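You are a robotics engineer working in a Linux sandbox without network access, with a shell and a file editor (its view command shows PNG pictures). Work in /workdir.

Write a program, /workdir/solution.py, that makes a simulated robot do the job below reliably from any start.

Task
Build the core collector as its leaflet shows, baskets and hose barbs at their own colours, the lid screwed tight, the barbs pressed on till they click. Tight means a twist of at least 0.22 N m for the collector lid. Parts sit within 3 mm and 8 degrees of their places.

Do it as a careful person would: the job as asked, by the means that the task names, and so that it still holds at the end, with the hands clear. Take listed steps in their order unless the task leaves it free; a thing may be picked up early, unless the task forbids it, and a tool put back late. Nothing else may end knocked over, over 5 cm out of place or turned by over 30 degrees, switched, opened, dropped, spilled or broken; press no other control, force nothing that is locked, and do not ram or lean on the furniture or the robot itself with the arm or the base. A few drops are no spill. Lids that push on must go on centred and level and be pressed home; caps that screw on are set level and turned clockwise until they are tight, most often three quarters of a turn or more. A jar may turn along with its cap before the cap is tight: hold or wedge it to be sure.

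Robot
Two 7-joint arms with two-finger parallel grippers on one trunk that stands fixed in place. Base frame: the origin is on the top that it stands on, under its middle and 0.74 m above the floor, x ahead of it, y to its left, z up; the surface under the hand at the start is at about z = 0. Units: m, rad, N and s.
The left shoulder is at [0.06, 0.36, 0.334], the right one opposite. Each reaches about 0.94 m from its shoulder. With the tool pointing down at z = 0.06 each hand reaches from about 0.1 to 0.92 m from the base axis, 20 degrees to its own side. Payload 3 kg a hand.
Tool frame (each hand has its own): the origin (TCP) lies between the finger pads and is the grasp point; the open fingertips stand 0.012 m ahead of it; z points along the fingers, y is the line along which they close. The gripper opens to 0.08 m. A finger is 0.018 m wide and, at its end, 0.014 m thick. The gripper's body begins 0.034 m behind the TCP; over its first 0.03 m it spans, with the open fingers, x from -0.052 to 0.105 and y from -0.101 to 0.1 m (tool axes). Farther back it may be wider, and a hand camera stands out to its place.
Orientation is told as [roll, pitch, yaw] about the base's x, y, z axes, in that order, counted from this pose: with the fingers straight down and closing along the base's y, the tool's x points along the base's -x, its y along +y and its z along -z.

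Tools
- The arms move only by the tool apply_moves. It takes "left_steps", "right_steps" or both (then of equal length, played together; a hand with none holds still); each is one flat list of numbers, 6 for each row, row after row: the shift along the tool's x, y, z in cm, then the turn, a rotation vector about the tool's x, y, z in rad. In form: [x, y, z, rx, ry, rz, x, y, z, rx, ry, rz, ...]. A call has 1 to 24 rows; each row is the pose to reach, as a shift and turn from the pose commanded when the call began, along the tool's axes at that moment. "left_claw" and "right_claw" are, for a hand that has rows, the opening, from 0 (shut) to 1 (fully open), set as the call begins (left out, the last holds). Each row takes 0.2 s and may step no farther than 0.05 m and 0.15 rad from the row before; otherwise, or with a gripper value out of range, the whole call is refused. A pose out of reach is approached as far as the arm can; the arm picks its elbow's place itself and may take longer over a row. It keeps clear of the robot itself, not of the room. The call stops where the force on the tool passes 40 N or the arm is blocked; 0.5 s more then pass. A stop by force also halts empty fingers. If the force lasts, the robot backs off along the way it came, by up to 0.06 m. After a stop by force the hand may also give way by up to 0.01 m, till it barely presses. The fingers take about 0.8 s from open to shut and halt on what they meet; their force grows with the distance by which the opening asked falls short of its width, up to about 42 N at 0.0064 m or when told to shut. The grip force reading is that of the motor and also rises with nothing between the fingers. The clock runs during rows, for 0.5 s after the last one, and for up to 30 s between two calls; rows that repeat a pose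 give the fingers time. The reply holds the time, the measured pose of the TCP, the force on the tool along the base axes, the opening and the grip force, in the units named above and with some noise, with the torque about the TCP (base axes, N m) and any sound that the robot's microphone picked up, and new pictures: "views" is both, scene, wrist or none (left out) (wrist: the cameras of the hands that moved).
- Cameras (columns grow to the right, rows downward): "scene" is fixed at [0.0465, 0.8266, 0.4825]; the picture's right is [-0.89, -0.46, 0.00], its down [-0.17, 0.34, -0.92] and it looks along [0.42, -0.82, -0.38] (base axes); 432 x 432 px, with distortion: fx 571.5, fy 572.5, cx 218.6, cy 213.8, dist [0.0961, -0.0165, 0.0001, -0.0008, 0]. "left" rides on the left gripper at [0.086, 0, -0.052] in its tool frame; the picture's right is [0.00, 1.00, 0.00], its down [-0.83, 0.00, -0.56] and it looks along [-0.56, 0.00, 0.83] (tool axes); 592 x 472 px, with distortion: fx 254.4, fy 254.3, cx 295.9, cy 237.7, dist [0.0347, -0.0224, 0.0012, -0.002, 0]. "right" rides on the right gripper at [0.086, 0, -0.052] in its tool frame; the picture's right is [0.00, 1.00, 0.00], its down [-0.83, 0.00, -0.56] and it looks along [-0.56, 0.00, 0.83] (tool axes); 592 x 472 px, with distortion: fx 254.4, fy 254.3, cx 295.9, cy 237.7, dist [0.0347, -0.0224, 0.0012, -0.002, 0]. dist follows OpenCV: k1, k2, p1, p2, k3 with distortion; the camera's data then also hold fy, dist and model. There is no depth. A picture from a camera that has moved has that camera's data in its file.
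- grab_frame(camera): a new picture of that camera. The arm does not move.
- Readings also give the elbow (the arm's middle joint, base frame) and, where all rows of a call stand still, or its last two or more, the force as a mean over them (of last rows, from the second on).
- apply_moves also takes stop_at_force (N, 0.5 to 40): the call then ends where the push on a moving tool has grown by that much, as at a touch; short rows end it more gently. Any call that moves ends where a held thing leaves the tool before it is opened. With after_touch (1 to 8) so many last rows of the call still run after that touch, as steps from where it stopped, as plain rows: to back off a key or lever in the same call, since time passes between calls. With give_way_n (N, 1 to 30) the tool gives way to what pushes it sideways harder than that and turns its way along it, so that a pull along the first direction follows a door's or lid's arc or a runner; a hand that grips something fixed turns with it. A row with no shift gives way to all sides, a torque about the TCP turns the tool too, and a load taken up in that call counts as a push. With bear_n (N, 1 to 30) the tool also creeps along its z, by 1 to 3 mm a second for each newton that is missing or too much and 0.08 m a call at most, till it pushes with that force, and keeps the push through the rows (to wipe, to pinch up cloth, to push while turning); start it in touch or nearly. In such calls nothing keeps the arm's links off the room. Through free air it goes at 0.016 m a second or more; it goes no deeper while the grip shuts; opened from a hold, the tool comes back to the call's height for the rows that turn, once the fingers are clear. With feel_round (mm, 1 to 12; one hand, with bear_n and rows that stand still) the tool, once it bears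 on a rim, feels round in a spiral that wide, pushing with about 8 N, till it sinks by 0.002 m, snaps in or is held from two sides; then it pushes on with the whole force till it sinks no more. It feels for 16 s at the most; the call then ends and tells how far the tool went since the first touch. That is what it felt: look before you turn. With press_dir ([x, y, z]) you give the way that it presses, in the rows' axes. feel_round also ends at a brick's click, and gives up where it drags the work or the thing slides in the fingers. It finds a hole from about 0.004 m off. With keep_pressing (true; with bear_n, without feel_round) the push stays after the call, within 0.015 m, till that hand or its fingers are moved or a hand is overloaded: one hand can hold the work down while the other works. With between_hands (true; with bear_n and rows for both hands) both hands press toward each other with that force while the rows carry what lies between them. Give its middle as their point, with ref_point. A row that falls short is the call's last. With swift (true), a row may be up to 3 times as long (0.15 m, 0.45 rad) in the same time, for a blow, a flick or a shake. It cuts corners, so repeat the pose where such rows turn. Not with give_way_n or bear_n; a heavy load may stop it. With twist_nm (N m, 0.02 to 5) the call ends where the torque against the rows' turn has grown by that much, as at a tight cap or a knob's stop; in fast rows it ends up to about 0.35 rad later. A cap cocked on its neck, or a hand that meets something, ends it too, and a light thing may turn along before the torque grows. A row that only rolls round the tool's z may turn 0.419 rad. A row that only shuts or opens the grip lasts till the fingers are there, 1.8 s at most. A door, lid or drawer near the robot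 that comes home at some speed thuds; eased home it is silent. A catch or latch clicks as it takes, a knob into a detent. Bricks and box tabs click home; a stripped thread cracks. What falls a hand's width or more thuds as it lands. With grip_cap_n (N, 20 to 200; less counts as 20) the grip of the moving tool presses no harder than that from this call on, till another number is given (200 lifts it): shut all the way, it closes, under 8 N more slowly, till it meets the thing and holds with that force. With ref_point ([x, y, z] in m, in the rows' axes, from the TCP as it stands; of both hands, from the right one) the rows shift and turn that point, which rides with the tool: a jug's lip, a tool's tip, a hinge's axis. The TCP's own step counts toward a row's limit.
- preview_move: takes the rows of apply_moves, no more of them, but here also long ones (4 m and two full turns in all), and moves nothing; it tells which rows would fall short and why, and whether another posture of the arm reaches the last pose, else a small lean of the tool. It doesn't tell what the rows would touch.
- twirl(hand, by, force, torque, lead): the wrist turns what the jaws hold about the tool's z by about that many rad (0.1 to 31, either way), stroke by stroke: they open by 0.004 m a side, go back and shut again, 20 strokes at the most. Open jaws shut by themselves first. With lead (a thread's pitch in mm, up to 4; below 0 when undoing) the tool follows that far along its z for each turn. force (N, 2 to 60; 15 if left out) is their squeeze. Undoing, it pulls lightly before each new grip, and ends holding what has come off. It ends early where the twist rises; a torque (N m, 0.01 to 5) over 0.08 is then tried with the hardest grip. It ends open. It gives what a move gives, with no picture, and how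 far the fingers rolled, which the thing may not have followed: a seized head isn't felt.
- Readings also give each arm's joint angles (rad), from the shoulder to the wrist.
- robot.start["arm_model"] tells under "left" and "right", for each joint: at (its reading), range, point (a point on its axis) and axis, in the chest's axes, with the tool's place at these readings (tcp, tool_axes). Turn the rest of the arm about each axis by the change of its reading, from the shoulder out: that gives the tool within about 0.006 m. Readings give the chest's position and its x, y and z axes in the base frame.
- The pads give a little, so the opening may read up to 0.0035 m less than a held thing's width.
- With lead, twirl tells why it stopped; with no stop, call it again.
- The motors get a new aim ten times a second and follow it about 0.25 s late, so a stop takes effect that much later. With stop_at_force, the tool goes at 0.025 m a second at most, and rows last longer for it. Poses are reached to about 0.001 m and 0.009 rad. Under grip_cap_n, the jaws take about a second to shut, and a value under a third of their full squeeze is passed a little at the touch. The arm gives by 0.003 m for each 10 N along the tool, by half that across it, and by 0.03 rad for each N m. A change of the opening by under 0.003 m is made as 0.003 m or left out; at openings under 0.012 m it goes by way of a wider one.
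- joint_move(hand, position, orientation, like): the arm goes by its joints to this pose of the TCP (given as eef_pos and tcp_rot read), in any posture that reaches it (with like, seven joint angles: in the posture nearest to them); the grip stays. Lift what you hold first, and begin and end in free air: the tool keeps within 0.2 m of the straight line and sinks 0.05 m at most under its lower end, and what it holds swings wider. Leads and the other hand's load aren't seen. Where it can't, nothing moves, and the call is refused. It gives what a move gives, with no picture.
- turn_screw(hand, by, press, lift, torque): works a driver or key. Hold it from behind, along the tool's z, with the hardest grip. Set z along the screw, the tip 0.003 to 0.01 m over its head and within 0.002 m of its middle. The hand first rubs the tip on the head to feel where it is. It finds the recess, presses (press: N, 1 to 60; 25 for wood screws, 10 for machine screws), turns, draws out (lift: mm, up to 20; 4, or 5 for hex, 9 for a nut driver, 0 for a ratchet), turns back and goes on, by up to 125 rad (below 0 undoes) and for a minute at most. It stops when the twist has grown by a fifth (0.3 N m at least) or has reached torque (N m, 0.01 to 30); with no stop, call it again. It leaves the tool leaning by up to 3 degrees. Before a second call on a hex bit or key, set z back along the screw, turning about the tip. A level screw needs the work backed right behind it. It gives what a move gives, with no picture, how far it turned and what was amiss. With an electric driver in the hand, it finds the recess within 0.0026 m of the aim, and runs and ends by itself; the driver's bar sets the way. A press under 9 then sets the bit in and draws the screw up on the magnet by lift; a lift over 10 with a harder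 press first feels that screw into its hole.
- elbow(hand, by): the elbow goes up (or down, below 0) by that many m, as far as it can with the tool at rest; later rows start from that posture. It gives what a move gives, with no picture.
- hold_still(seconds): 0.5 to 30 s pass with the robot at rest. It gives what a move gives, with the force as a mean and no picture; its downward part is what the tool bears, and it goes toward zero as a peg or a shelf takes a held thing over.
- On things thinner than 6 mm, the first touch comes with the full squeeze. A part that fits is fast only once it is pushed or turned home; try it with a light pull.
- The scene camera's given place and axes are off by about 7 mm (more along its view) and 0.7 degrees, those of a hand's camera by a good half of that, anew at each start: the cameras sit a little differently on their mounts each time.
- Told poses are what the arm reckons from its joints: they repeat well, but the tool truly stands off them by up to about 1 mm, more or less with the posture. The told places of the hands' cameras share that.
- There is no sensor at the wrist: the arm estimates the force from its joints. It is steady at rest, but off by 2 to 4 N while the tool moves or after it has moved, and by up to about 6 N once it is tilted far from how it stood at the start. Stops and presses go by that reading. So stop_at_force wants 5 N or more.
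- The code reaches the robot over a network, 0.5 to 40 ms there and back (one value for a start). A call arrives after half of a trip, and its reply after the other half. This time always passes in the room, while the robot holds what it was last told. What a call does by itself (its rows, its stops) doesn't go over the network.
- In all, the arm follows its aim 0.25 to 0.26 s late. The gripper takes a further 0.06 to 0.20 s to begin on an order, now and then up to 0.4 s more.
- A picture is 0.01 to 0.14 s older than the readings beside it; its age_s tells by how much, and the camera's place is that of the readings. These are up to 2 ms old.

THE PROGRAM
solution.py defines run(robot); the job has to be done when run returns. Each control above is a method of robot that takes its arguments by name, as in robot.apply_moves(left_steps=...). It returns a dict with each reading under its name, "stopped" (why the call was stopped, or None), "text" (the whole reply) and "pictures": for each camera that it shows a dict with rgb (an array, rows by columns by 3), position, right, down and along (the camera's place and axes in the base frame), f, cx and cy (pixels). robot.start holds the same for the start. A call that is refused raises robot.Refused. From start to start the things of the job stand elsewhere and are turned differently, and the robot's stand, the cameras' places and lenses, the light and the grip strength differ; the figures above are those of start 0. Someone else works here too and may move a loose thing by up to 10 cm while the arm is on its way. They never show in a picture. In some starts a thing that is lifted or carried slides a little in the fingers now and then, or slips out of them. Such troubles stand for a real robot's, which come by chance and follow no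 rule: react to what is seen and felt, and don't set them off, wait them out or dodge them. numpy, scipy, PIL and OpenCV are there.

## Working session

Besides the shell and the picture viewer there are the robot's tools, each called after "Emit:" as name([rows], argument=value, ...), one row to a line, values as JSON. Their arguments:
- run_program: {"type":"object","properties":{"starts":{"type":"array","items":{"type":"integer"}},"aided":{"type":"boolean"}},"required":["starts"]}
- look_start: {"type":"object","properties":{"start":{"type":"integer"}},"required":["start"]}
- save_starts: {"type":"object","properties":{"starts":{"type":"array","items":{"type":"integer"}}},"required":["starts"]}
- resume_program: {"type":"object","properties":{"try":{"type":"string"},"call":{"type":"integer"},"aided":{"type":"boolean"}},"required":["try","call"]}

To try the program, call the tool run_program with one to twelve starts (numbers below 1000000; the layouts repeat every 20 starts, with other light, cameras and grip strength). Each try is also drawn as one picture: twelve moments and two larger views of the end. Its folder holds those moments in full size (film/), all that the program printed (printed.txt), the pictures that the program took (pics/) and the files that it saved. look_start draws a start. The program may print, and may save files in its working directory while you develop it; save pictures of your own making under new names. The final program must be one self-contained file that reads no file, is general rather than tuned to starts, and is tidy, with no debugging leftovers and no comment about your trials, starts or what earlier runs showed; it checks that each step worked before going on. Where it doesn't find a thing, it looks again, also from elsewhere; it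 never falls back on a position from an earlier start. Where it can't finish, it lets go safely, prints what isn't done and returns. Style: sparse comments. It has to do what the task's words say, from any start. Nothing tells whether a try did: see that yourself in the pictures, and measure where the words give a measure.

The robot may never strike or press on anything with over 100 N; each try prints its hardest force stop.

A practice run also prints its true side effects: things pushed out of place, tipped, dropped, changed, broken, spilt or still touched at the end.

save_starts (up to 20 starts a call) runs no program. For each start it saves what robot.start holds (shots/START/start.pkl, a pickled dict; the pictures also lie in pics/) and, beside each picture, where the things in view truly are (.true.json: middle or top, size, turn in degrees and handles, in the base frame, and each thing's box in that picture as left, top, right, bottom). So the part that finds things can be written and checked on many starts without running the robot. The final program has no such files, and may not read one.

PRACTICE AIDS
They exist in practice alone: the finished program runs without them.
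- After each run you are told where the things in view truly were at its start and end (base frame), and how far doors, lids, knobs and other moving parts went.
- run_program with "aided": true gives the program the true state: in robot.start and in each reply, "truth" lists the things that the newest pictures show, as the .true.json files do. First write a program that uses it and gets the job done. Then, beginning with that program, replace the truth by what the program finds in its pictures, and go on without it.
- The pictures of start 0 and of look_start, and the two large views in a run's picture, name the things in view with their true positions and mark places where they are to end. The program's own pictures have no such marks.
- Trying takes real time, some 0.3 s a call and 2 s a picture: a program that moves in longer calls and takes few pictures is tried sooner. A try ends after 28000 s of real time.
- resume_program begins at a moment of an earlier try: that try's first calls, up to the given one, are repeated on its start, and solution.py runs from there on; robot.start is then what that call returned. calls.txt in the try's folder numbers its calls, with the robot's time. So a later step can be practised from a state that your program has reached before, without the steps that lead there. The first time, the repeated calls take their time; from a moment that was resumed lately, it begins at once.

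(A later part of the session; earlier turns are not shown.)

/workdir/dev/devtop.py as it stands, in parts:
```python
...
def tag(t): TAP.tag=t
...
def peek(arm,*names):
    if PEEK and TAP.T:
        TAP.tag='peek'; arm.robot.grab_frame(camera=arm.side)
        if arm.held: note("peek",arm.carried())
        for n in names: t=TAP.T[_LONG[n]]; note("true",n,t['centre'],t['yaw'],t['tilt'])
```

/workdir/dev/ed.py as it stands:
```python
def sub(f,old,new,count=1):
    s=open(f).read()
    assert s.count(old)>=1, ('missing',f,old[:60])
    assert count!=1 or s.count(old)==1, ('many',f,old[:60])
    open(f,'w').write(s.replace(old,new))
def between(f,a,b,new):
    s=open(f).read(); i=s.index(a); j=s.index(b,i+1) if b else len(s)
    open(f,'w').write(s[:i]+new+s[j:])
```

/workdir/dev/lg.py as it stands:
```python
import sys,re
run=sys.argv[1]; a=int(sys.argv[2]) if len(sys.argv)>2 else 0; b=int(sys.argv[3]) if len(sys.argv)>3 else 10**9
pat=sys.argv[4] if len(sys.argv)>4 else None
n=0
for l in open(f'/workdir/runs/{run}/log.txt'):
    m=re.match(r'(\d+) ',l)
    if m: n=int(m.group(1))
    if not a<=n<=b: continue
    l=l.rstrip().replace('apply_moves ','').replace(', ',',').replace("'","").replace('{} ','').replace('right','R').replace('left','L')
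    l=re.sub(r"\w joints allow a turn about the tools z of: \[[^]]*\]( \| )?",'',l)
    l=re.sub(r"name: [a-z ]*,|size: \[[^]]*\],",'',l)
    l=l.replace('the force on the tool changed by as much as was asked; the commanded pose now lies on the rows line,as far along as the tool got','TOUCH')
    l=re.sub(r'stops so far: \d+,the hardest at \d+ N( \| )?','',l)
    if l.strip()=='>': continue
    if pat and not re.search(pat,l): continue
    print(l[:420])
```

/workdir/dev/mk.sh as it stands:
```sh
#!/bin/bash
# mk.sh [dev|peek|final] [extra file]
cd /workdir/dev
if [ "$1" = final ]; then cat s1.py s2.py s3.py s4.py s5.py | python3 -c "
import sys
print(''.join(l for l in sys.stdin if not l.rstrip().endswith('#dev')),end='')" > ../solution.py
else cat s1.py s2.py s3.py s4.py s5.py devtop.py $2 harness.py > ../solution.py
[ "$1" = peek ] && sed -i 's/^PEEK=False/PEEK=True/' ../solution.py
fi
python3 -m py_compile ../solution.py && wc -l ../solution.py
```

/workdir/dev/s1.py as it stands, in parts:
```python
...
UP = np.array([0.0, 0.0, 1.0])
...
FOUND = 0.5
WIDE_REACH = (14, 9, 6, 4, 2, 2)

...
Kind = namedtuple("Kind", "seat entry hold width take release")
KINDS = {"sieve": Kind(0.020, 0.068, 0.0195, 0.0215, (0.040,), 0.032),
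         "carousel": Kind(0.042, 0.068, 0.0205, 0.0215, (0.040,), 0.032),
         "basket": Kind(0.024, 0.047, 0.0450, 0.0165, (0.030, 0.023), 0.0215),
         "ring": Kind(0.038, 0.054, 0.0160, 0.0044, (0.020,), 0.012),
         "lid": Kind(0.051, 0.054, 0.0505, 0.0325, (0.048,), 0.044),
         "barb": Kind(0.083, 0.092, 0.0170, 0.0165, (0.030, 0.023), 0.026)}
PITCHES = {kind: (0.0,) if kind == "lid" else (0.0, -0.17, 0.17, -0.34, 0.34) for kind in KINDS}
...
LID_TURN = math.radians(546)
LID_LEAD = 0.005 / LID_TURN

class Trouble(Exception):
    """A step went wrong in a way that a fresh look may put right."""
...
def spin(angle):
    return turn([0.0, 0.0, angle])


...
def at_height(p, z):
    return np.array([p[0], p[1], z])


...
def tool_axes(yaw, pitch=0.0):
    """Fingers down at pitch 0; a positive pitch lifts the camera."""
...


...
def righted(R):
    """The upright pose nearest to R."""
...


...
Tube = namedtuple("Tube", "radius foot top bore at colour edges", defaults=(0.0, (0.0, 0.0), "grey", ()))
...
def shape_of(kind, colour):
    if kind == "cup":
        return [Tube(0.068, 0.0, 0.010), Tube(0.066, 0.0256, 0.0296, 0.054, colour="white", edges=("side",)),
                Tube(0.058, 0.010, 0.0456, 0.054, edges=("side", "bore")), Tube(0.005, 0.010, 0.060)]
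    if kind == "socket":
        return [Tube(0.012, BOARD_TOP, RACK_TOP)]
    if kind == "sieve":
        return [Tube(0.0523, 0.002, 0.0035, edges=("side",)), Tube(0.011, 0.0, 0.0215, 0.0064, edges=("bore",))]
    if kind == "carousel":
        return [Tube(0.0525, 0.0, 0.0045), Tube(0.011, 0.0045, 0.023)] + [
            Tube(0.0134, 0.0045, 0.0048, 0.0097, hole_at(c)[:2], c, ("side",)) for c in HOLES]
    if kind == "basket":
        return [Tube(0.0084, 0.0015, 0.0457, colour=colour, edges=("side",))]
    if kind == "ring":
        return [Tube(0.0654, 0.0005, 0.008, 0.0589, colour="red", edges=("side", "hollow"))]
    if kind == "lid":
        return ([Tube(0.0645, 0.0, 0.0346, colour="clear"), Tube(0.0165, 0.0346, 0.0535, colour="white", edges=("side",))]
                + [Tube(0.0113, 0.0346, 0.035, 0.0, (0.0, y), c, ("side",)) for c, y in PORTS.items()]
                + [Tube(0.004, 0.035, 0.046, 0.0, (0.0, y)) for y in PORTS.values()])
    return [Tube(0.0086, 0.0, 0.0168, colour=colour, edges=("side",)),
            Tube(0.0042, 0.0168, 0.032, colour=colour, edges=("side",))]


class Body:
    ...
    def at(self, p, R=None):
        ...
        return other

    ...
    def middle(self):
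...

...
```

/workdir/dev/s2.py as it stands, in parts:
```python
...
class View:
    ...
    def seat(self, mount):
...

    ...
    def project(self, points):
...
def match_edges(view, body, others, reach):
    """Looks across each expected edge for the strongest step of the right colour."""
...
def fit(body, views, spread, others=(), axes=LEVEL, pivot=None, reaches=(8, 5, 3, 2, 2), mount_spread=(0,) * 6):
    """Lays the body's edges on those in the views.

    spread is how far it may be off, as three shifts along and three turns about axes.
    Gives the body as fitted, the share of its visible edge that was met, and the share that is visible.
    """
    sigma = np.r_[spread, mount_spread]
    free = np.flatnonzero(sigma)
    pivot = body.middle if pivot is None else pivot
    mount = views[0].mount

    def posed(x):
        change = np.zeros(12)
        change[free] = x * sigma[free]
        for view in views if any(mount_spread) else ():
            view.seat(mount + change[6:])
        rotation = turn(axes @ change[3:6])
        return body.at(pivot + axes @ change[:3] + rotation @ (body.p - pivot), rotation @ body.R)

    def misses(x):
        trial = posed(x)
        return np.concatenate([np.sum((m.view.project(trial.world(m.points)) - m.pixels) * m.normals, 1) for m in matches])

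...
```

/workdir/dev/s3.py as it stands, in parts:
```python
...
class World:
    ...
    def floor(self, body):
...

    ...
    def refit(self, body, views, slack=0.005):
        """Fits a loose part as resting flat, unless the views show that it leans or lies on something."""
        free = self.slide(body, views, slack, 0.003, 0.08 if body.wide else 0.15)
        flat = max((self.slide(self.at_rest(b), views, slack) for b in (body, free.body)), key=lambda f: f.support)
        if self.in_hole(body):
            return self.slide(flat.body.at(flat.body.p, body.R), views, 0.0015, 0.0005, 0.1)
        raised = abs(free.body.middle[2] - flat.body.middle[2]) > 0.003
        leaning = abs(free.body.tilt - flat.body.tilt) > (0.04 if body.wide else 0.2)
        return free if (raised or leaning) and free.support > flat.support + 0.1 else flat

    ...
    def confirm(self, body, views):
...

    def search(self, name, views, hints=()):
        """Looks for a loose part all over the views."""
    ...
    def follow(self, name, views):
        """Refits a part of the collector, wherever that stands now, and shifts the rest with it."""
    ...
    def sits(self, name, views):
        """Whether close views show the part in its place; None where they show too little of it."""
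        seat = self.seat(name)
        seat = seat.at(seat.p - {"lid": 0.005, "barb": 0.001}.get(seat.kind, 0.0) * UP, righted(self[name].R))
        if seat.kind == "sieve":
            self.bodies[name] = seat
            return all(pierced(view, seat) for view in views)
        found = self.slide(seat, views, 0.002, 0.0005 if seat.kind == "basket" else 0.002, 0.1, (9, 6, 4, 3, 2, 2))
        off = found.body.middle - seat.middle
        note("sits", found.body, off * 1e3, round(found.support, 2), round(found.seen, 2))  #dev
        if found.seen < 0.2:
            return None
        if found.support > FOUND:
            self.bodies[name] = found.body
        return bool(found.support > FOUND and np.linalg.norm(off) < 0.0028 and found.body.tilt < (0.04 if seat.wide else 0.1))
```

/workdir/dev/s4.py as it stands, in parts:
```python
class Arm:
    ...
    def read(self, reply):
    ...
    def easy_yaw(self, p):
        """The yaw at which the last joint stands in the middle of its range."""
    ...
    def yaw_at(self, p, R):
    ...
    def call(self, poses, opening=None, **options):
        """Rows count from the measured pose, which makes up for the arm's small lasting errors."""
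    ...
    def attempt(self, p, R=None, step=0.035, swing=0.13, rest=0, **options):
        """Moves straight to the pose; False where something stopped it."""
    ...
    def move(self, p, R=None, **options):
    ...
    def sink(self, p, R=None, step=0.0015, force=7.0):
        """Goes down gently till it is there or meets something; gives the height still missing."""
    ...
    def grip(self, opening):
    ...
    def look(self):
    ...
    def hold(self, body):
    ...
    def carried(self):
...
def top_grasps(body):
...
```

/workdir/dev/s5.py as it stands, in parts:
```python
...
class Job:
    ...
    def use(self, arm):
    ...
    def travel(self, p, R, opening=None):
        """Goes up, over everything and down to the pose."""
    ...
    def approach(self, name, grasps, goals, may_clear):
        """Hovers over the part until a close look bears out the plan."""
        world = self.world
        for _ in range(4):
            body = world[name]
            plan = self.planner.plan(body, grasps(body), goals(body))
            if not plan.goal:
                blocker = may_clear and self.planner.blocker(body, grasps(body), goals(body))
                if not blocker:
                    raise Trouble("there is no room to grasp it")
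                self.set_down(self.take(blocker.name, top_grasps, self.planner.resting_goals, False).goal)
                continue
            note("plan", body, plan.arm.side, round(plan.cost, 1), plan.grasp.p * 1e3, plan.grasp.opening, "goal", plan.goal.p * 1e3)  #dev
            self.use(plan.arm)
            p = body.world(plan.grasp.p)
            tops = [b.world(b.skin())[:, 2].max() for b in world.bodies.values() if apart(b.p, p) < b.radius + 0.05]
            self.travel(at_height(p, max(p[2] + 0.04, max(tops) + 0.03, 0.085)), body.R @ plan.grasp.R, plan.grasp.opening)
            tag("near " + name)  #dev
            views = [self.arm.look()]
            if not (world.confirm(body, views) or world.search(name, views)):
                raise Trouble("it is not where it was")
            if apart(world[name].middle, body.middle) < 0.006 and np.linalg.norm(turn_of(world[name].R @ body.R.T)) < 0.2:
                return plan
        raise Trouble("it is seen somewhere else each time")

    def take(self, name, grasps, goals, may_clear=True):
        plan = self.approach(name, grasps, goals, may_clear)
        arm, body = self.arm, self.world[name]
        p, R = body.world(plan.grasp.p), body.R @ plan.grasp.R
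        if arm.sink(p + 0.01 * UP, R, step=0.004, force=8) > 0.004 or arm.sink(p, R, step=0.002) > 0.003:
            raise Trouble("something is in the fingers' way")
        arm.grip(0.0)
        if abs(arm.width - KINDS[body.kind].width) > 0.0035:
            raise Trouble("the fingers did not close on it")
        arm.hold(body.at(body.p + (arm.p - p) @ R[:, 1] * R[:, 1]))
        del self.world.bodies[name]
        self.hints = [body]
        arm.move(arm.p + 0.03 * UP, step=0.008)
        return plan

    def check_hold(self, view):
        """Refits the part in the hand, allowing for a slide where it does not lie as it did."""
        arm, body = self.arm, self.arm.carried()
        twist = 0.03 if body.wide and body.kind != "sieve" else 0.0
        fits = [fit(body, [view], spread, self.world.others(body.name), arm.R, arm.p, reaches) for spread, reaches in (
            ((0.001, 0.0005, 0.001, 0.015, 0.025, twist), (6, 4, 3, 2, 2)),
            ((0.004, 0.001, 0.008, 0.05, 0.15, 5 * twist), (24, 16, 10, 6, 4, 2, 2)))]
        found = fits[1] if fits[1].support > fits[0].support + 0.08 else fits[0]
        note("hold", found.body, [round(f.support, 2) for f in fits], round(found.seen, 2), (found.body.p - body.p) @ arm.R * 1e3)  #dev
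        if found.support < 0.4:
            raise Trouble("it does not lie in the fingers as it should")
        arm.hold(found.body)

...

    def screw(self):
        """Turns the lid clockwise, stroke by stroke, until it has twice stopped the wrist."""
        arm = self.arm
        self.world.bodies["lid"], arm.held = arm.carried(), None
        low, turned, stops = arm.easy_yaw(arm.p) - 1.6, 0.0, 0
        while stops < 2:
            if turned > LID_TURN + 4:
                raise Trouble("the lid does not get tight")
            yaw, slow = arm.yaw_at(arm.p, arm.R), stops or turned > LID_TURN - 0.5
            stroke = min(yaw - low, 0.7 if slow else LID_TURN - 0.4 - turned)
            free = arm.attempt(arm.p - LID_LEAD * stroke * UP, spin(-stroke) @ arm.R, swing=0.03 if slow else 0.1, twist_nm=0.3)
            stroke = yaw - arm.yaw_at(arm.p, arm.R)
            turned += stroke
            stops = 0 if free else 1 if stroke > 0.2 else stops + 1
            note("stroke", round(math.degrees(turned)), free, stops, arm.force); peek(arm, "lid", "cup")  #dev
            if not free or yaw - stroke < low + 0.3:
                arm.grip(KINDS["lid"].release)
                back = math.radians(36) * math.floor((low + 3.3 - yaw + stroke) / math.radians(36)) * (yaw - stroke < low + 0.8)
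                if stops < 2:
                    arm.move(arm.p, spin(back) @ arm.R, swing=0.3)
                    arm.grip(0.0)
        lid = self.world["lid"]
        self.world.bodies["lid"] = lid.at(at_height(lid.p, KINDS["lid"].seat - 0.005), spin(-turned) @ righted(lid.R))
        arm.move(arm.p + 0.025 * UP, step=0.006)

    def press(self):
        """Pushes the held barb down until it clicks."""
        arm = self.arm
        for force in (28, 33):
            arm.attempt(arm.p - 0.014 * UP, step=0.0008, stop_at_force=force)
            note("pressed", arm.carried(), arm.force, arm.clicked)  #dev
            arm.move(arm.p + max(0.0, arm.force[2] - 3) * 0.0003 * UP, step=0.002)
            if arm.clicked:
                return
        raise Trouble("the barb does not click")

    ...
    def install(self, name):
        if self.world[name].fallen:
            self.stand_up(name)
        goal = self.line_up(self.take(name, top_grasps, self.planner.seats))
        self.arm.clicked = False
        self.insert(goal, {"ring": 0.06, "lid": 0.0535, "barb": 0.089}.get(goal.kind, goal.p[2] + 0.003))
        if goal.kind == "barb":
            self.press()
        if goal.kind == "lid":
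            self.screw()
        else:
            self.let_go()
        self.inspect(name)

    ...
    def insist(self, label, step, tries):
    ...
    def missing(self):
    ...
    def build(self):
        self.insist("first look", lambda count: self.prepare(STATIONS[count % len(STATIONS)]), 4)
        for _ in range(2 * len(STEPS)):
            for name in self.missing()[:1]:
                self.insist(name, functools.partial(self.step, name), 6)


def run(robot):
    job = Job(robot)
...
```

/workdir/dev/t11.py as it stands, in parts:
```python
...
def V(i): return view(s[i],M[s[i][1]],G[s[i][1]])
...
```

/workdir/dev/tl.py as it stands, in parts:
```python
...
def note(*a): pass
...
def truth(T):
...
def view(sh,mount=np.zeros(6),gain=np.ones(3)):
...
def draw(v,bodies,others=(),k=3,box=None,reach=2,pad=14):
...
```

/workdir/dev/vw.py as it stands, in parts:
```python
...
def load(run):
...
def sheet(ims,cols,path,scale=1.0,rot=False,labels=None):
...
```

View /workdir/v/a.png

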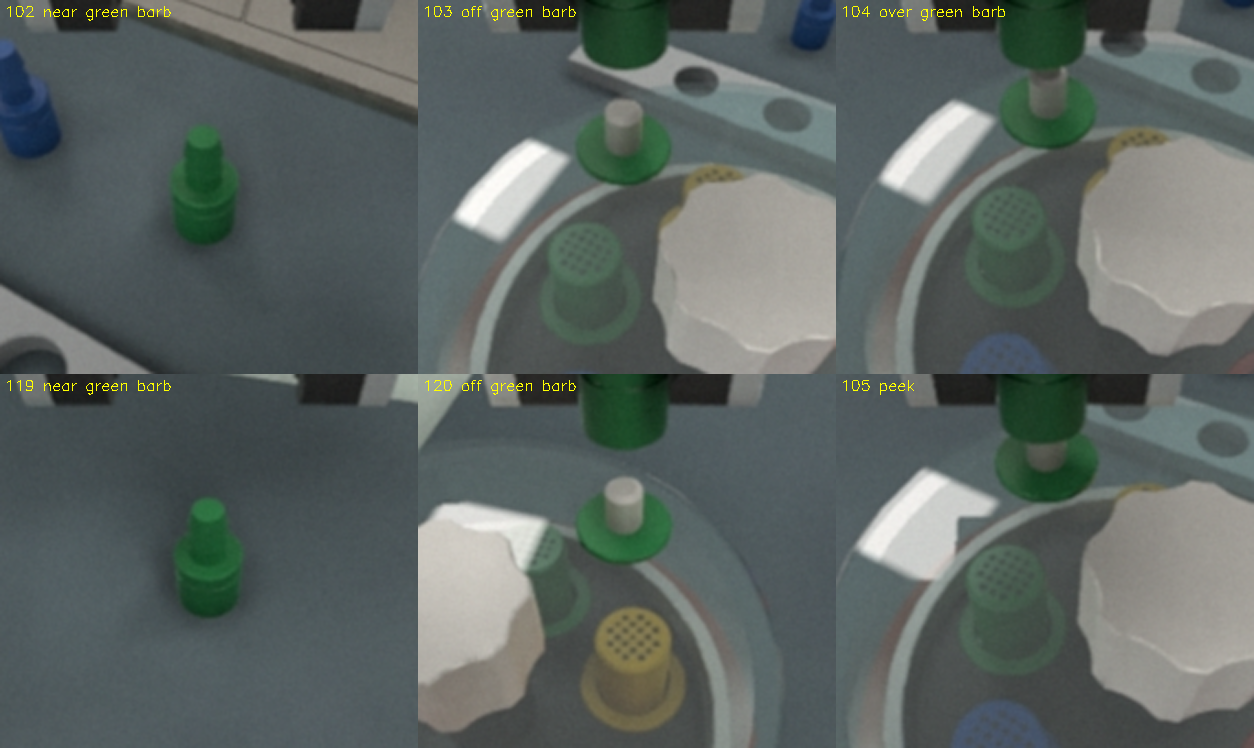

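```bash
cd /workdir/dev; python3 lg.py 015_start3 100 900 'best' | grep -E 'blue basket|barb' | head -20; cat d1.py; python3 t11.py 015_start3 102,119,136,103,120,153
```

```text
   # best blue basket(389.8,-59.8,11.7 t5 |e 0.1,-1.7,3.6 T0) 0.92
   # best green barb(446.0,-30.8,13.8 t3 |e -4.6,-1.4,5.3 T0) 0.92
   # best blue barb(448.9,30.6,8.0 t0 |e -1.1,0.6,-0.5 T0) 0.79
   # best green barb(301.4,190.5,8.0 t0 |e -0.6,-0.5,-0.5 T0) 0.76
   # best green barb(302.0,187.4,14.8 t3 |e 0.3,-4.4,6.3 T0) 0.92
   # best blue barb(449.0,30.7,8.0 t0 |e -1.0,0.7,-0.5 T0) 0.74
   # best green barb(300.0,189.1,8.0 t0 |e 0.0,0.1,-0.5 T0) 0.74
   # best green barb(300.9,185.7,14.5 t3 |e 1.2,-4.2,6.0 T0) 0.94
   # best blue barb(448.8,30.8,8.0 t0 |e -1.2,0.8,-0.5 T0) 0.69
   # best green barb(299.6,190.9,8.0 t0 |e -0.4,-0.1,-0.5 T0) 0.76
   # best green barb(300.9,187.2,14.9 t3 |e 1.1,-4.7,6.4 T0) 0.93
   # best blue barb(448.9,31.1,8.0 t0 |e -1.1,0.1,-0.5 T0) 0.73
   # best green barb(299.6,191.6,8.0 t0 |e -0.4,-0.4,-0.5 T0) 0.75
   # best green barb(300.4,188.0,14.8 t3 |e 0.7,-4.8,6.3 T0) 0.94
   # best blue barb(448.8,31.3,8.0 t0 |e -1.2,0.3,-0.5 T0) 0.74
   # best green barb(298.9,190.0,8.0 t0 |e -0.1,0.0,-0.5 T0) 0.74
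   # best green barb(299.7,186.3,14.5 t3 |e 0.8,-4.6,5.9 T0) 0.94
from tl import *
from scipy.optimize import least_squares
m,g=setup3(); print(m*1e3)
S={r:load(r+'_start3') for r in ('006','007','008','010','011')}
def dimfit(name,items,make,x0,rounds=3,upright=True):
    obs=[]
    for r,i,*n in items:
        n=n[0] if n else name
        sh=S[r][i]; T=truth(sh[4]); obs.append((view(sh,m,g),T[n],list(T.values()),n))
    x=np.r_[x0,np.zeros(3*len(obs))]; k=len(x0)
    for rd in range(rounds):
        rec=[]
        for j,(v,b,O,n) in enumerate(obs):
            tubes=make(x[:k]*1e-3,b.colour); bb=Body(n,b.p+x[k+3*j:k+3*j+3]*1e-3,b.R,tubes)
            if b.kind in('carousel','lid'):
                bb=bb.at(bb.p,fit(bb,[v],(.002,.002,.002,0,0,.02),O).body.R)
            ms=match_edges(v,bb,[o for o in O if o.name!=n],(6,3,2)[rd]); q=0
            for ti,t in enumerate(tubes):
                for e in t.edges:
                    M=ms[q]; q+=1; f=M.found
                    r0=t.bore if e in('bore','hollow') else t.radius
                    rec.append((j,bb.R,ti,e,(M.points[f,:2]-t.at)/r0,(M.points[f,2]-t.foot)/(t.top-t.foot),M.pixels[f],M.normals[f]))
        def res(x):
            out=[]
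            for j,R,ti,e,d,s,px,nn in rec:
                v,b,O,n=obs[j]; t=make(x[:k]*1e-3,b.colour)[ti]; r0=t.bore if e in('bore','hollow') else t.radius
                P=np.c_[np.array(t.at)+d*r0,t.foot+s*(t.top-t.foot)]@R.T+b.p+x[k+3*j:k+3*j+3]*1e-3
                out.append(np.sum((v.project(P)-px)*nn,1))
            return np.r_[np.concatenate(out),x[k:]/0.4*1.2,(x[:k]-x0)*.3]
        x=least_squares(res,x,loss='soft_l1',f_scale=.6).x
    r=res(x); print(name,x[:k],'med',np.median(abs(r)).round(2),'off',x[k:].reshape(-1,3).mean(0),x[k:].reshape(-1,3).std(0))
if __name__=='__main__':
    dimfit('sieve',[('006',i) for i in (2,4,5,6,7,8,9,10)],lambda d,c:[Tube(d[0],d[1],d[2],edges=('side',)),Tube(.011,.004,d[3],d[4],edges=('bore',))],np.array([52.5,0,2,22,6]))
    dimfit('carousel',[('006',i) for i in (11,13,14,15,16,17,18,19)],lambda d,c:[Tube(.0525,0,.004),Tube(.011,.004,.023)]+[Tube(d[0],d[1]-.0003,d[1],d[3],hole_at(c)[:2]*d[2]/.035,c,('side',)) for c in HOLES],np.array([12.8,5,35,9]))
    dimfit('basket',[('006',20+9*k+i,c+' basket') for k,c in enumerate(list(HOLES)[:4]) for i in (1,2,3,5,6)],lambda d,c:[Tube(d[0],d[1],d[2],colour=c,edges=('side',))],np.array([8.5,0,46]))
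    dimfit('barb',[('011',i,'green barb') for i in (2,3,4,6,7,8,20)]+[('011',i,'blue barb') for i in (21,22,23,25,26,27,43)],lambda d,c:[Tube(d[0],d[1],d[2],colour=c,edges=('side',)),Tube(d[3],d[2],d[4],colour=c,edges=('side',))],np.array([8.3,0,18,4,33]))
    dimfit('ring',[('007',i) for i in (22,24,25,27,28,29)],lambda d,c:[Tube(d[0],d[1],d[2],d[3],colour='red',edges=('side','hollow'))],np.array([65.5,0,8,59.5]))
    dimfit('lid',[('008',i) for i in (7,9,10,12,13,14)]+[('011',0),('011',1),('011',7),('010',20)],lambda d,c:[Tube(0.0645,0,.035,colour='clear'),Tube(d[0],d[1],d[2],colour='white',edges=('side',))]+[Tube(d[3],d[4]-.0003,d[4],0.,(0.,np.sign(y)*d[5]),c,('side',)) for c,y in PORTS.items()]+[Tube(0.004,0.036,0.046,0.0,(0.0,y)) for y in PORTS.values()],np.array([16.5,35,54,11,36,46]))
```

View /workdir/v/a.png

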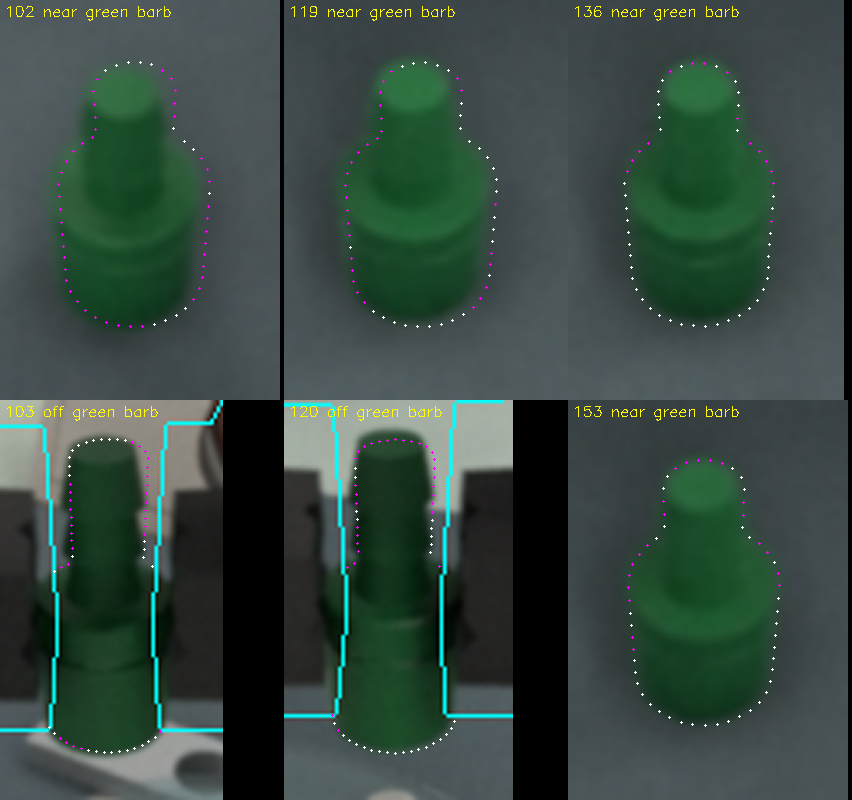

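```bash
cd /workdir/dev; python3 lg.py 015_start3 0 900 | grep -A44 -m1 'sunk lid' | grep -v -E '# true|picture|peek' | sed 's/ q\[.*//' | cut -c1-170; python3 - <<'EOF'
from vw import *
s=load('015_start3'); last=None
for i,x in enumerate(s):
    t=x[4].get('collector lid'); c=x[4].get('collector cup')
    if c and (t['yaw'],c['yaw'])!=last: last=(t['yaw'],c['yaw']); print(i,x[0],last,t)
EOF
```

```text
   # sunk lid(269.3,0.4,50.1 t0 y156 |e 0.4,0.3,-0.9 T0 Y155) [1.9,-2.2,0.0]
402 t528.6 R rows24 {twist_nm: 0.3} p[0.2688,0.0005,0.1003] r[-0.003,0.014,1.602] F[3.7,-2.2,-0.8] M[-0.12,0.12,0.27] w0.0315 g40.0
403 t531.9 R rows14 {twist_nm: 0.3} p[0.2685,0.0008,0.0998] r[0.0,0.007,0.237] F[-0.5,-1.6,0.6] M[-0.14,0.01,-0.04] w0.0315 g40.1
   # stroke 213 True 0 [-0.5,-1.6,0.6]
405 t533.1 R rows2 {R_claw: 0.55} p[0.2688,0.0019,0.0998] r[0.0,0.007,0.229] F[0.1,1.9,-0.8] M[-0.28,-0.02,0.02] w0.0435 g0.1
406 t536.6 R rows11 p[0.2679,0.0026,0.0998] r[-0.005,0.007,-2.906] F[-1.6,-0.6,-1.0] M[0.2,-0.2,0.02] w0.0435 g0.0
407 t538.4 R rows2 {R_claw: 0.0} p[0.2687,0.0011,0.0998] r[-0.003,0.007,-2.914] F[1.0,-6.1,-0.5] M[0.23,-0.22,-0.07] w0.0314 g39.4
408 t543.8 R rows24 {twist_nm: 0.3} p[0.2687,0.0011,0.0986] r[-0.003,0.007,1.025] F[-0.9,-4.3,0.4] M[0.24,0.22,-0.03] w0.0314 g39.4
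409 t546.5 R rows8 {twist_nm: 0.3} p[0.2687,0.0011,0.0984] r[-0.003,0.009,0.511] F[-0.2,1.5,-0.5] M[-0.04,0.05,0.15] w0.0314 g39.8
      > stopped in row 6 (R hand): the torque grew by the amount asked; the commanded pose is now the measured one
   # stroke 376 False 1 [-0.2,1.5,-0.5]
411 t547.6 R rows2 {R_claw: 0.55} p[0.2687,0.0011,0.0983] r[-0.003,0.009,0.511] F[-0.3,1.2,-0.8] M[-0.09,0.0,0.14] w0.0445 g0.1
412 t550.0 R rows9 p[0.2688,0.0014,0.0982] r[-0.004,0.012,3.028] F[-0.4,0.1,-1.8] M[-0.04,0.13,0.09] w0.0445 g0.0
413 t551.1 R rows2 {R_claw: 0.0} p[0.2689,0.0011,0.0981] r[-0.002,0.012,3.024] F[-0.9,-2.2,-2.0] M[0.01,0.16,0.05] w0.0327 g40.1
414 t556.5 R rows24 {twist_nm: 0.3} p[0.2688,0.001,0.0978] r[0.0,0.012,2.323] F[0.1,2.2,-0.8] M[-0.06,0.18,0.06] w0.0327 g40.1
   # stroke 417 True 0 [0.1,2.2,-0.8]
416 t562.0 R rows19 {twist_nm: 0.3} p[0.2687,0.001,0.0968] r[0.0,0.013,0.464] F[0.5,0.0,0.4] M[-0.16,-0.21,0.03] w0.0327 g40.2
   # stroke 523 True 0 [0.5,0.0,0.4]
418 t563.2 R rows2 {R_claw: 0.55} p[0.2686,0.001,0.0968] r[0.0,0.013,0.466] F[0.1,-0.1,0.3] M[0.06,0.09,0.06] w0.0437 g0.0
419 t565.6 R rows9 p[0.2688,0.0014,0.0967] r[-0.004,0.014,2.984] F[0.1,0.6,-0.9] M[0.06,0.06,0.01] w0.0437 g0.1
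420 t566.9 R rows2 {R_claw: 0.0} p[0.269,0.001,0.0965] r[-0.004,0.014,2.981] F[-0.6,0.9,0.6] M[0.15,0.0,0.01] w0.0334 g39.8
421 t570.5 R rows24 {twist_nm: 0.3} p[0.269,0.0009,0.0963] r[-0.003,0.012,2.584] F[-2.7,0.4,3.2] M[-0.66,0.03,-0.31] w0.0334 g40.1
      > stopped in row 15 (R hand): the torque grew by the amount asked; the commanded pose is now the measured one
   # stroke 546 False 1 [-2.7,0.4,3.2]
423 t571.6 R rows2 {R_claw: 0.55} p[0.2691,0.0007,0.0964] r[-0.003,0.012,2.594] F[-1.3,0.6,-0.2] M[-0.13,-0.08,0.08] w0.0445 g0.0
424 t572.4 R rows1 p[0.2691,0.0007,0.0964] r[-0.003,0.012,2.594] F[-1.2,0.7,-0.2] M[-0.14,-0.07,0.08] w0.0445 g0.0
425 t573.7 R rows2 {R_claw: 0.0} p[0.2691,0.0007,0.0964] r[-0.003,0.012,2.594] F[-1.4,0.5,0.0] M[-0.09,0.02,0.1] w0.0334 g40.1
426 t574.6 R rows24 {twist_nm: 0.3} p[0.2691,0.0007,0.0964] r[-0.003,0.012,2.578] F[-2.7,0.1,1.2] M[-0.15,-0.17,-0.4] w0.0334 g39.9
0  (-90.0, -90.0) {'name': 'collector lid', 'centre': [0.425, -0.205, 0.035], 'size': [0.129, 0.129, 0.054], 'yaw': -90.0, 'tilt': 0, 'foot_top_z': [0.008, 0.062]}
90 off lid (66.0, -90.0) {'name': 'collector lid', 'centre': [0.239, -0.033, 0.113], 'size': [0.129, 0.129, 0.054], 'yaw': 66.0, 'tilt': 0, 'foot_top_z': [0.086, 0.14]}
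91 over lid (65.0, -90.0) {'name': 'collector lid', 'centre': [0.269, 0.001, 0.092], 'size': [0.129, 0.129, 0.054], 'yaw': 65.0, 'tilt': 0, 'foot_top_z': [0.065, 0.119]}
94 peek (-148.0, -90.0) {'name': 'collector lid', 'centre': [0.269, 0.001, 0.076], 'size': [0.129, 0.129, 0.054], 'yaw': -148.0, 'tilt': 0, 'foot_top_z': [0.049, 0.103]}
95 peek (49.0, -90.0) {'name': 'collector lid', 'centre': [0.269, 0.001, 0.074], 'size': [0.129, 0.129, 0.054], 'yaw': 49.0, 'tilt': 0, 'foot_top_z': [0.047, 0.101]}
96 peek (9.0, -90.0) {'name': 'collector lid', 'centre': [0.269, 0.001, 0.074], 'size': [0.129, 0.129, 0.054], 'yaw': 9.0, 'tilt': 0, 'foot_top_z': [0.047, 0.101]}
97 peek (-97.0, -90.0) {'name': 'collector lid', 'centre': [0.269, 0.001, 0.073], 'size': [0.129, 0.129, 0.054], 'yaw': -97.0, 'tilt': 0, 'foot_top_z': [0.046, 0.1]}
98 peek (-120.0, -90.0) {'name': 'collector lid', 'centre': [0.269, 0.001, 0.073], 'size': [0.129, 0.129, 0.054], 'yaw': -120.0, 'tilt': 0, 'foot_top_z': [0.046, 0.1]}
99 peek (-121.0, -90.0) {'name': 'collector lid', 'centre': [0.269, 0.001, 0.073], 'size': [0.129, 0.129, 0.054], 'yaw': -121.0, 'tilt': 0, 'foot_top_z': [0.046, 0.1]}
133 peek (-120.0, -90.0) {'name': 'collector lid', 'centre': [0.269, 0.001, 0.073], 'size': [0.129, 0.129, 0.054], 'yaw': -120.0, 'tilt': 0, 'foot_top_z': [0.046, 0.1]}
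150 peek (-119.0, -90.0) {'name': 'collector lid', 'centre': [0.269, 0.002, 0.073], 'size': [0.129, 0.129, 0.054], 'yaw': -119.0, 'tilt': 0, 'foot_top_z': [0.046, 0.1]}
151 peek (-118.0, -90.0) {'name': 'collector lid', 'centre': [0.269, 0.002, 0.073], 'size': [0.129, 0.129, 0.054], 'yaw': -118.0, 'tilt': 0, 'foot_top_z': [0.046, 0.1]}
167 peek (-116.0, -90.0) {'name': 'collector lid', 'centre': [0.269, 0.002, 0.073], 'size': [0.129, 0.129, 0.054], 'yaw': -116.0, 'tilt': 0, 'foot_top_z': [0.046, 0.1]}
168 peek (-118.0, -90.0) {'name': 'collector lid', 'centre': [0.269, 0.002, 0.073], 'size': [0.129, 0.129, 0.054], 'yaw': -118.0, 'tilt': 0, 'foot_top_z': [0.046, 0.1]}
174 peek (-117.0, -90.0) {'name': 'collector lid', 'centre': [0.269, 0.002, 0.073], 'size': [0.129, 0.129, 0.054], 'yaw': -117.0, 'tilt': 0, 'foot_top_z': [0.046, 0.1]}
176 peek (-118.0, -90.0) {'name': 'collector lid', 'centre': [0.269, 0.002, 0.073], 'size': [0.129, 0.129, 0.054], 'yaw': -118.0, 'tilt': 0, 'foot_top_z': [0.046, 0.1]}
184 peek (-116.0, -90.0) {'name': 'collector lid', 'centre': [0.269, 0.002, 0.073], 'size': [0.129, 0.129, 0.054], 'yaw': -116.0, 'tilt': 0, 'foot_top_z': [0.046, 0.1]}
190 peek (-117.0, -90.0) {'name': 'collector lid', 'centre': [0.27, 0.003, 0.073], 'size': [0.129, 0.129, 0.054], 'yaw': -117.0, 'tilt': 0, 'foot_top_z': [0.046, 0.1]}
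191 peek (-116.0, -90.0) {'name': 'collector lid', 'centre': [0.27, 0.003, 0.073], 'size': [0.129, 0.129, 0.054], 'yaw': -116.0, 'tilt': 0, 'foot_top_z': [0.046, 0.1]}
197 peek (-117.0, -90.0) {'name': 'collector lid', 'centre': [0.27, 0.003, 0.073], 'size': [0.129, 0.129, 0.054], 'yaw': -117.0, 'tilt': 0, 'foot_top_z': [0.046, 0.1]}
201 peek (-115.0, -90.0) {'name': 'collector lid', 'centre': [0.27, 0.003, 0.073], 'size': [0.129, 0.129, 0.054], 'yaw': -115.0, 'tilt': 0, 'foot_top_z': [0.046, 0.1]}Traceback (most recent call last):
  File "/workdir/dev/lg.py", line 16, in <module>
    print(l[:420])
    ~~~~~^^^^^^^^^
BrokenPipeError: [Errno 32] Broken pipe
```

```bash
cd /workdir/dev; cat > d2.py <<'EOF'
import sys; sys.argv=[sys.argv[0],'015_start3']
exec(open('t11.py').read().split("if __name__")[0])
from scipy.optimize import least_squares
def dimfit(name,ids,make,x0,rounds=3):
    obs=[]
    for i in ids:
        T=truth(s[i][4]); n=s[i][0].split(' ',1)[1] if name is None else name; obs.append((V(i),T[n],list(T.values()),n))
    x=np.r_[x0,0,np.zeros(3*len(obs))]; k=len(x0)+1
    for rd in range(rounds):
        rec=[]
        for j,(v,b,O,n) in enumerate(obs):
            bb=b.at(b.p+x[k+3*j:k+3*j+3]*1e-3); bb.tubes=tubes=make(x[:k]*1e-3,b.colour)
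            ms=match_edges(v,bb,[o for o in O if o.name!=n],(5,3,2)[rd]); q=0
            for ti,t in enumerate(tubes):
                for e in t.edges:
                    M=ms[q]; q+=1; f=M.found
                    r0=t.bore if e in('bore','hollow') else t.radius
                    rec.append((j,bb.R,ti,e,(M.points[f,:2]-t.at)/r0,(M.points[f,2]-t.foot)/(t.top-t.foot),M.pixels[f],M.normals[f]))
        def res(x):
            out=[]
            for j,R,ti,e,d,s_,px,nn in rec:
                v,b,O,n=obs[j]; t=make(x[:k]*1e-3,b.colour)[ti]; r0=t.bore if e in('bore','hollow') else t.radius
                P=np.c_[np.array(t.at)+d*r0,t.foot+s_*(t.top-t.foot)]@R.T+b.p+x[k+3*j:k+3*j+3]*1e-3
                out.append(np.sum((v.project(P)-px)*nn,1))
            return np.r_[np.concatenate(out),x[k:]/0.4*1.2,(x[:k]-np.r_[x0,0])*.3]
        x=least_squares(res,x,loss='soft_l1',f_scale=.6).x
    r=res(x); print(name,x[:k],'med',np.median(abs(r)).round(2),'off',x[k:].reshape(-1,3).mean(0),x[k:].reshape(-1,3).std(0))
    return make(x[:k]*1e-3,'green'),obs,x[k:].reshape(-1,3)
S=('side',)
tubes,obs,off=dimfit('green barb',[102,119,136,153,170,187,103,120,137,154,171,188],lambda d,c:[Tube(d[0],d[1],d[2],colour=c,edges=S),Tube(d[3],d[2],d[4],colour=c,edges=S),Tube(d[5],d[4],d[6],colour=c,edges=S),Tube(d[7],d[6],d[8],colour=c,edges=S)],np.array([8.3,0,10,9,17,4.8,27,3.8,33]))
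ims=[]
for (v,b,O,n),o in list(zip(obs,off))[::2]:
    b=b.at(b.p+o*1e-3); b.tubes=tubes; ims.append(draw(v,[b],O,k=500))
sheet(ims,3,'/workdir/v/a.png')
ids=[i for i,x in enumerate(s) if x[0].startswith(('off','over')) and 'basket' in x[0]]
dimfit(None,ids,lambda d,c:[Tube(d[0],d[1],d[2],colour=c,edges=S)],np.array([8.4,1.5,45.7]))
EOF
python3 d2.py
```

```text
green barb [ 8.94  0.5  10.08  9.08 17.43  4.42 29.79  3.35 33.34 -0.  ] med 0.3 off [-0.35  0.13 -0.13] [0.35 0.31 0.45]
None [ 8.6   0.9  45.27  0.  ] med 0.34 off [-0.17  0.15 -0.01] [0.29 0.48 0.58]
```

View /workdir/v/a.png

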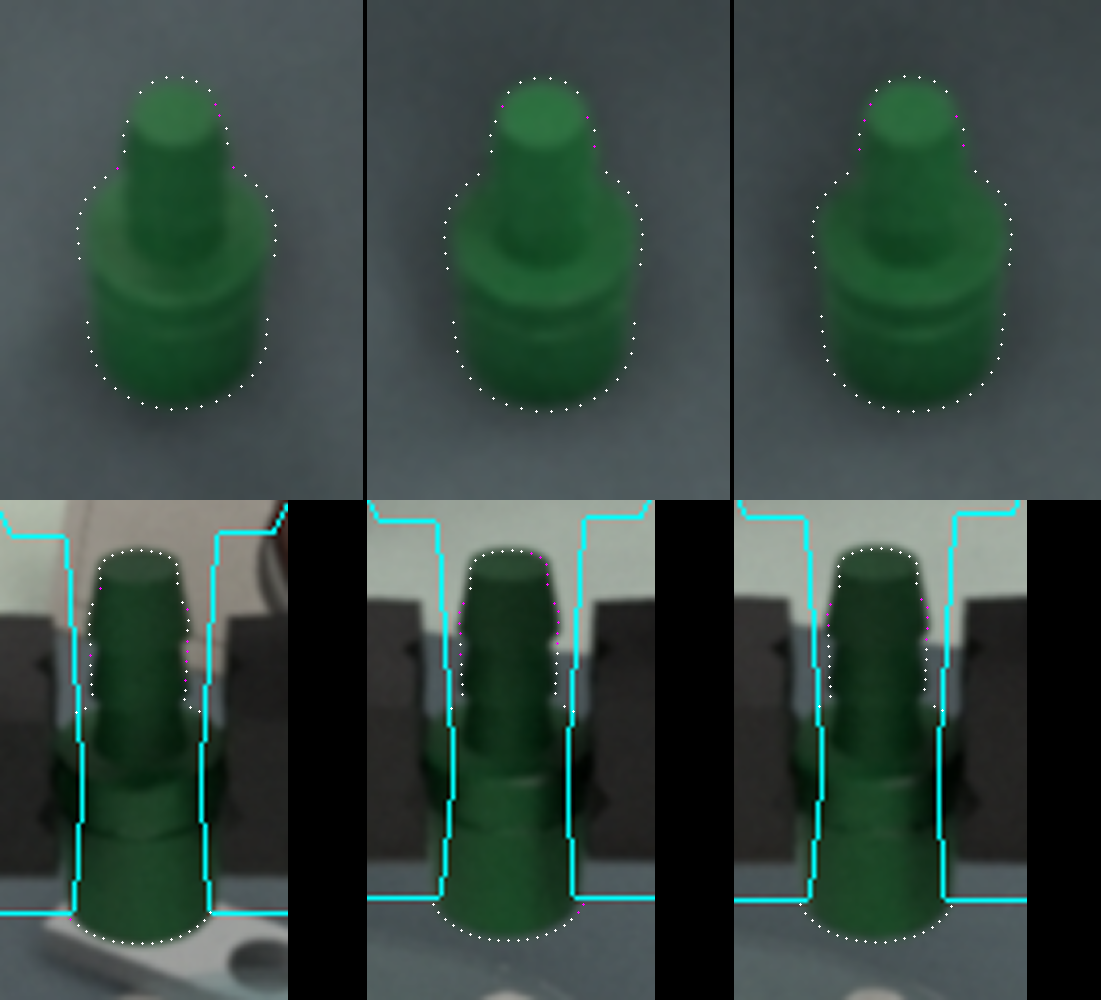

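```bash
cd /workdir/dev; python3 - <<'EOF'
from ed import *
sub('s1.py','''    return [Tube(0.0086, 0.0, 0.0168, colour=colour, edges=("side",)),
            Tube(0.0042, 0.0168, 0.032, colour=colour, edges=("side",))]''','''    return [Tube(radius, foot, top, colour=colour, edges=("side",))
            for radius, foot, top in ((0.0086, 0.0005, 0.017), (0.0044, 0.017, 0.0293), (0.0034, 0.0293, 0.033))]''')
sub('s1.py','Tube(0.0084, 0.0015, 0.0457,','Tube(0.0084, 0.001, 0.0455,')
sub('s2.py','''    sigma = np.r_[spread, mount_spread]''','''    sigma = np.r_[spread, mount_spread, BLEED]''')
sub('s2.py','change = np.zeros(12)','change = np.zeros(13)')
sub('s2.py','view.seat(mount + change[6:])','view.seat(mount + change[6:12])')
sub('s2.py','''        return np.concatenate([np.sum((m.view.project(trial.world(m.points)) - m.pixels) * m.normals, 1) for m in matches])''','''        gaps = [np.sum((m.view.project(trial.world(m.points)) - m.pixels) * m.normals, 1) for m in matches]
        return np.concatenate(gaps) + BLEED * x[-1]''')
sub('s1.py','''WIDE_REACH =''','''BLEED = 0.4  # pixels by which a colour may seem to spread past its edge
WIDE_REACH =''')
sub('s3.py','''        raised = abs(free.body.middle[2] - flat.body.middle[2]) > 0.003''','''        raised = abs(free.body.middle[2] - flat.body.middle[2]) > (0.003 if body.wide else 0.005)''')
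between('s5.py','''            self.travel(at_height(p, max(p[2] + 0.04, max(tops)''','''            if not (world.confirm(body, views) or''','''            hover, views = at_height(p, max(p[2] + 0.04, max(tops) + 0.03, 0.085)), []
            tag("near " + name)  #dev
            self.travel(hover + 0.065 * UP, body.R @ plan.grasp.R, plan.grasp.opening)
            views.append(self.arm.look())
            self.arm.move(hover, body.R @ plan.grasp.R, step=0.02)
            views.append(self.arm.look())
''')
sub('s5.py','world.search(name, views)):\n                raise Trouble("it is not where','world.search(name, views[1:])):\n                raise Trouble("it is not where')
between('s5.py','    def screw(self):','    def press','''    def screw(self, expected):
        """Turns the gripped lid clockwise, stroke by stroke, until it has twice stopped the wrist."""
        arm, lid = self.arm, self.world["lid"]
        axis, low, turned, stops = arm.p, arm.easy_yaw(arm.p) - 1.6, 0.0, 0
        while stops < 2:
            if turned > expected + 4:
                raise Trouble("the lid does not get tight")
            yaw, slow = arm.yaw_at(arm.p, arm.R), stops or turned > expected - 0.5
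            stroke = min(yaw - low, 0.7 if slow else expected - 0.4 - turned)
            depth = min(LID_LEAD * (turned + stroke), LID_LEAD * expected + 0.0005)
            free = arm.attempt(axis - depth * UP, tool_axes(yaw - stroke), swing=0.03 if slow else 0.1, twist_nm=0.3)
            stroke = yaw - arm.yaw_at(arm.p, arm.R)
            turned += stroke
            stops = 0 if free else 1 if stroke > 0.2 else stops + 1
            note("stroke", round(math.degrees(turned)), free, stops, arm.force); peek(arm, "lid", "cup")  #dev
            if not free or yaw - stroke < low + 0.3:
                arm.grip(KINDS["lid"].release)
                lobes = math.floor((low + 3.3 - yaw + stroke) / LOBE) if yaw - stroke < low + 0.8 else 0
                if stops < 2:
                    arm.move(at_height(axis, arm.p[2]), tool_axes(yaw - stroke + lobes * LOBE), swing=0.3, rest=1)
                    arm.call([(at_height(axis, arm.p[2]), arm.R)] * 2, 0.0)
        self.world.bodies["lid"] = lid.at(at_height(lid.p, LID_TIGHT), spin(-turned) @ righted(lid.R))
        arm.move(arm.p + 0.035 * UP, step=0.006)

    def tighten(self):
        """Makes sure that pressing the barbs on has not eased the lid."""
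        world, lid = self.world, self.world["lid"]
        plan = self.planner.plan(lid, top_grasps(lid), [(lid.at(lid.p, spin(-0.3) @ lid.R), 0.0)])
        if not plan.goal:
            raise Trouble("there is no room to grasp the lid")
        self.use(plan.arm)
        self.travel(lid.world(plan.grasp.p) + 0.045 * UP, lid.R @ plan.grasp.R, plan.grasp.opening)
        tag("near lid")  #dev
        if not world.follow("lid", [self.arm.look()]):
            raise Trouble("the lid is not where it was")
        self.close_on(world["lid"], plan.grasp)
        self.screw(0.0)

''')
sub('s1.py','''LID_LEAD = 0.005 / LID_TURN''','''LID_TIGHT = 0.046
LID_LEAD = (KINDS["lid"].seat - LID_TIGHT) / LID_TURN
LOBE = math.tau / 10''')
sub('s3.py','''        seat = seat.at(seat.p - {"lid": 0.005, "barb": 0.001}.get(seat.kind, 0.0) * UP, righted(self[name].R))''','''        seat = seat.at(at_height(seat.p, LID_TIGHT if name == "lid" else seat.p[2]), righted(self[name].R))''')
sub('s1.py','Kind(0.083, 0.092','Kind(0.082, 0.092')
between('s5.py','    def take(self','    def check_hold','''    def close_on(self, body, grasp):
        """Gives the body as the closing fingers have centred it."""
        arm, p, R = self.arm, body.world(grasp.p), body.R @ grasp.R
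        arm.move(at_height(p, arm.p[2]), R)
        if arm.sink(p + 0.01 * UP, R, step=0.004, force=8) > 0.004 or arm.sink(p, R, step=0.002) > 0.003:
            raise Trouble("something is in the fingers' way")
        arm.grip(0.0)
        if abs(arm.width - KINDS[body.kind].width) > 0.0035:
            raise Trouble("the fingers did not close on it")
        return body.at(body.p + (arm.p - p) @ R[:, 1] * R[:, 1])

    def take(self, name, grasps, goals, may_clear=True):
        plan = self.approach(name, grasps, goals, may_clear)
        self.arm.hold(self.close_on(self.world[name], plan.grasp))
        self.hints = [self.world.bodies.pop(name)]
        self.arm.move(self.arm.p + 0.03 * UP, step=0.008)
        return plan

''')
sub('s5.py','''        if goal.kind == "lid":
            self.screw()''','''        if goal.kind == "lid":
            self.world.bodies["lid"], self.arm.held = self.arm.carried(), None
            self.screw(LID_TURN)''')
sub('s5.py','''                self.insist(name, functools.partial(self.step, name), 6)
''','''                self.insist(name, functools.partial(self.step, name), 6)
        if not self.missing():
            self.insist("last check of the lid", lambda count: self.tighten(), 2)
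''')
EOF
./mk.sh peek; cat > rep.sh <<'EOF'
#!/bin/bash
# rep.sh run : compact report
python3 /workdir/dev/lg.py $1 0 9999 '#|>' 2>/dev/null | grep -v -E "${2:- best | peek | follow | entry |TOUCH|# true|torque grew}" | sed 's/^ *# //; s/ basket//g' | cut -c1-${3:-150}
EOF
chmod +x rep.sh
```

```text
1410 ../solution.py
```

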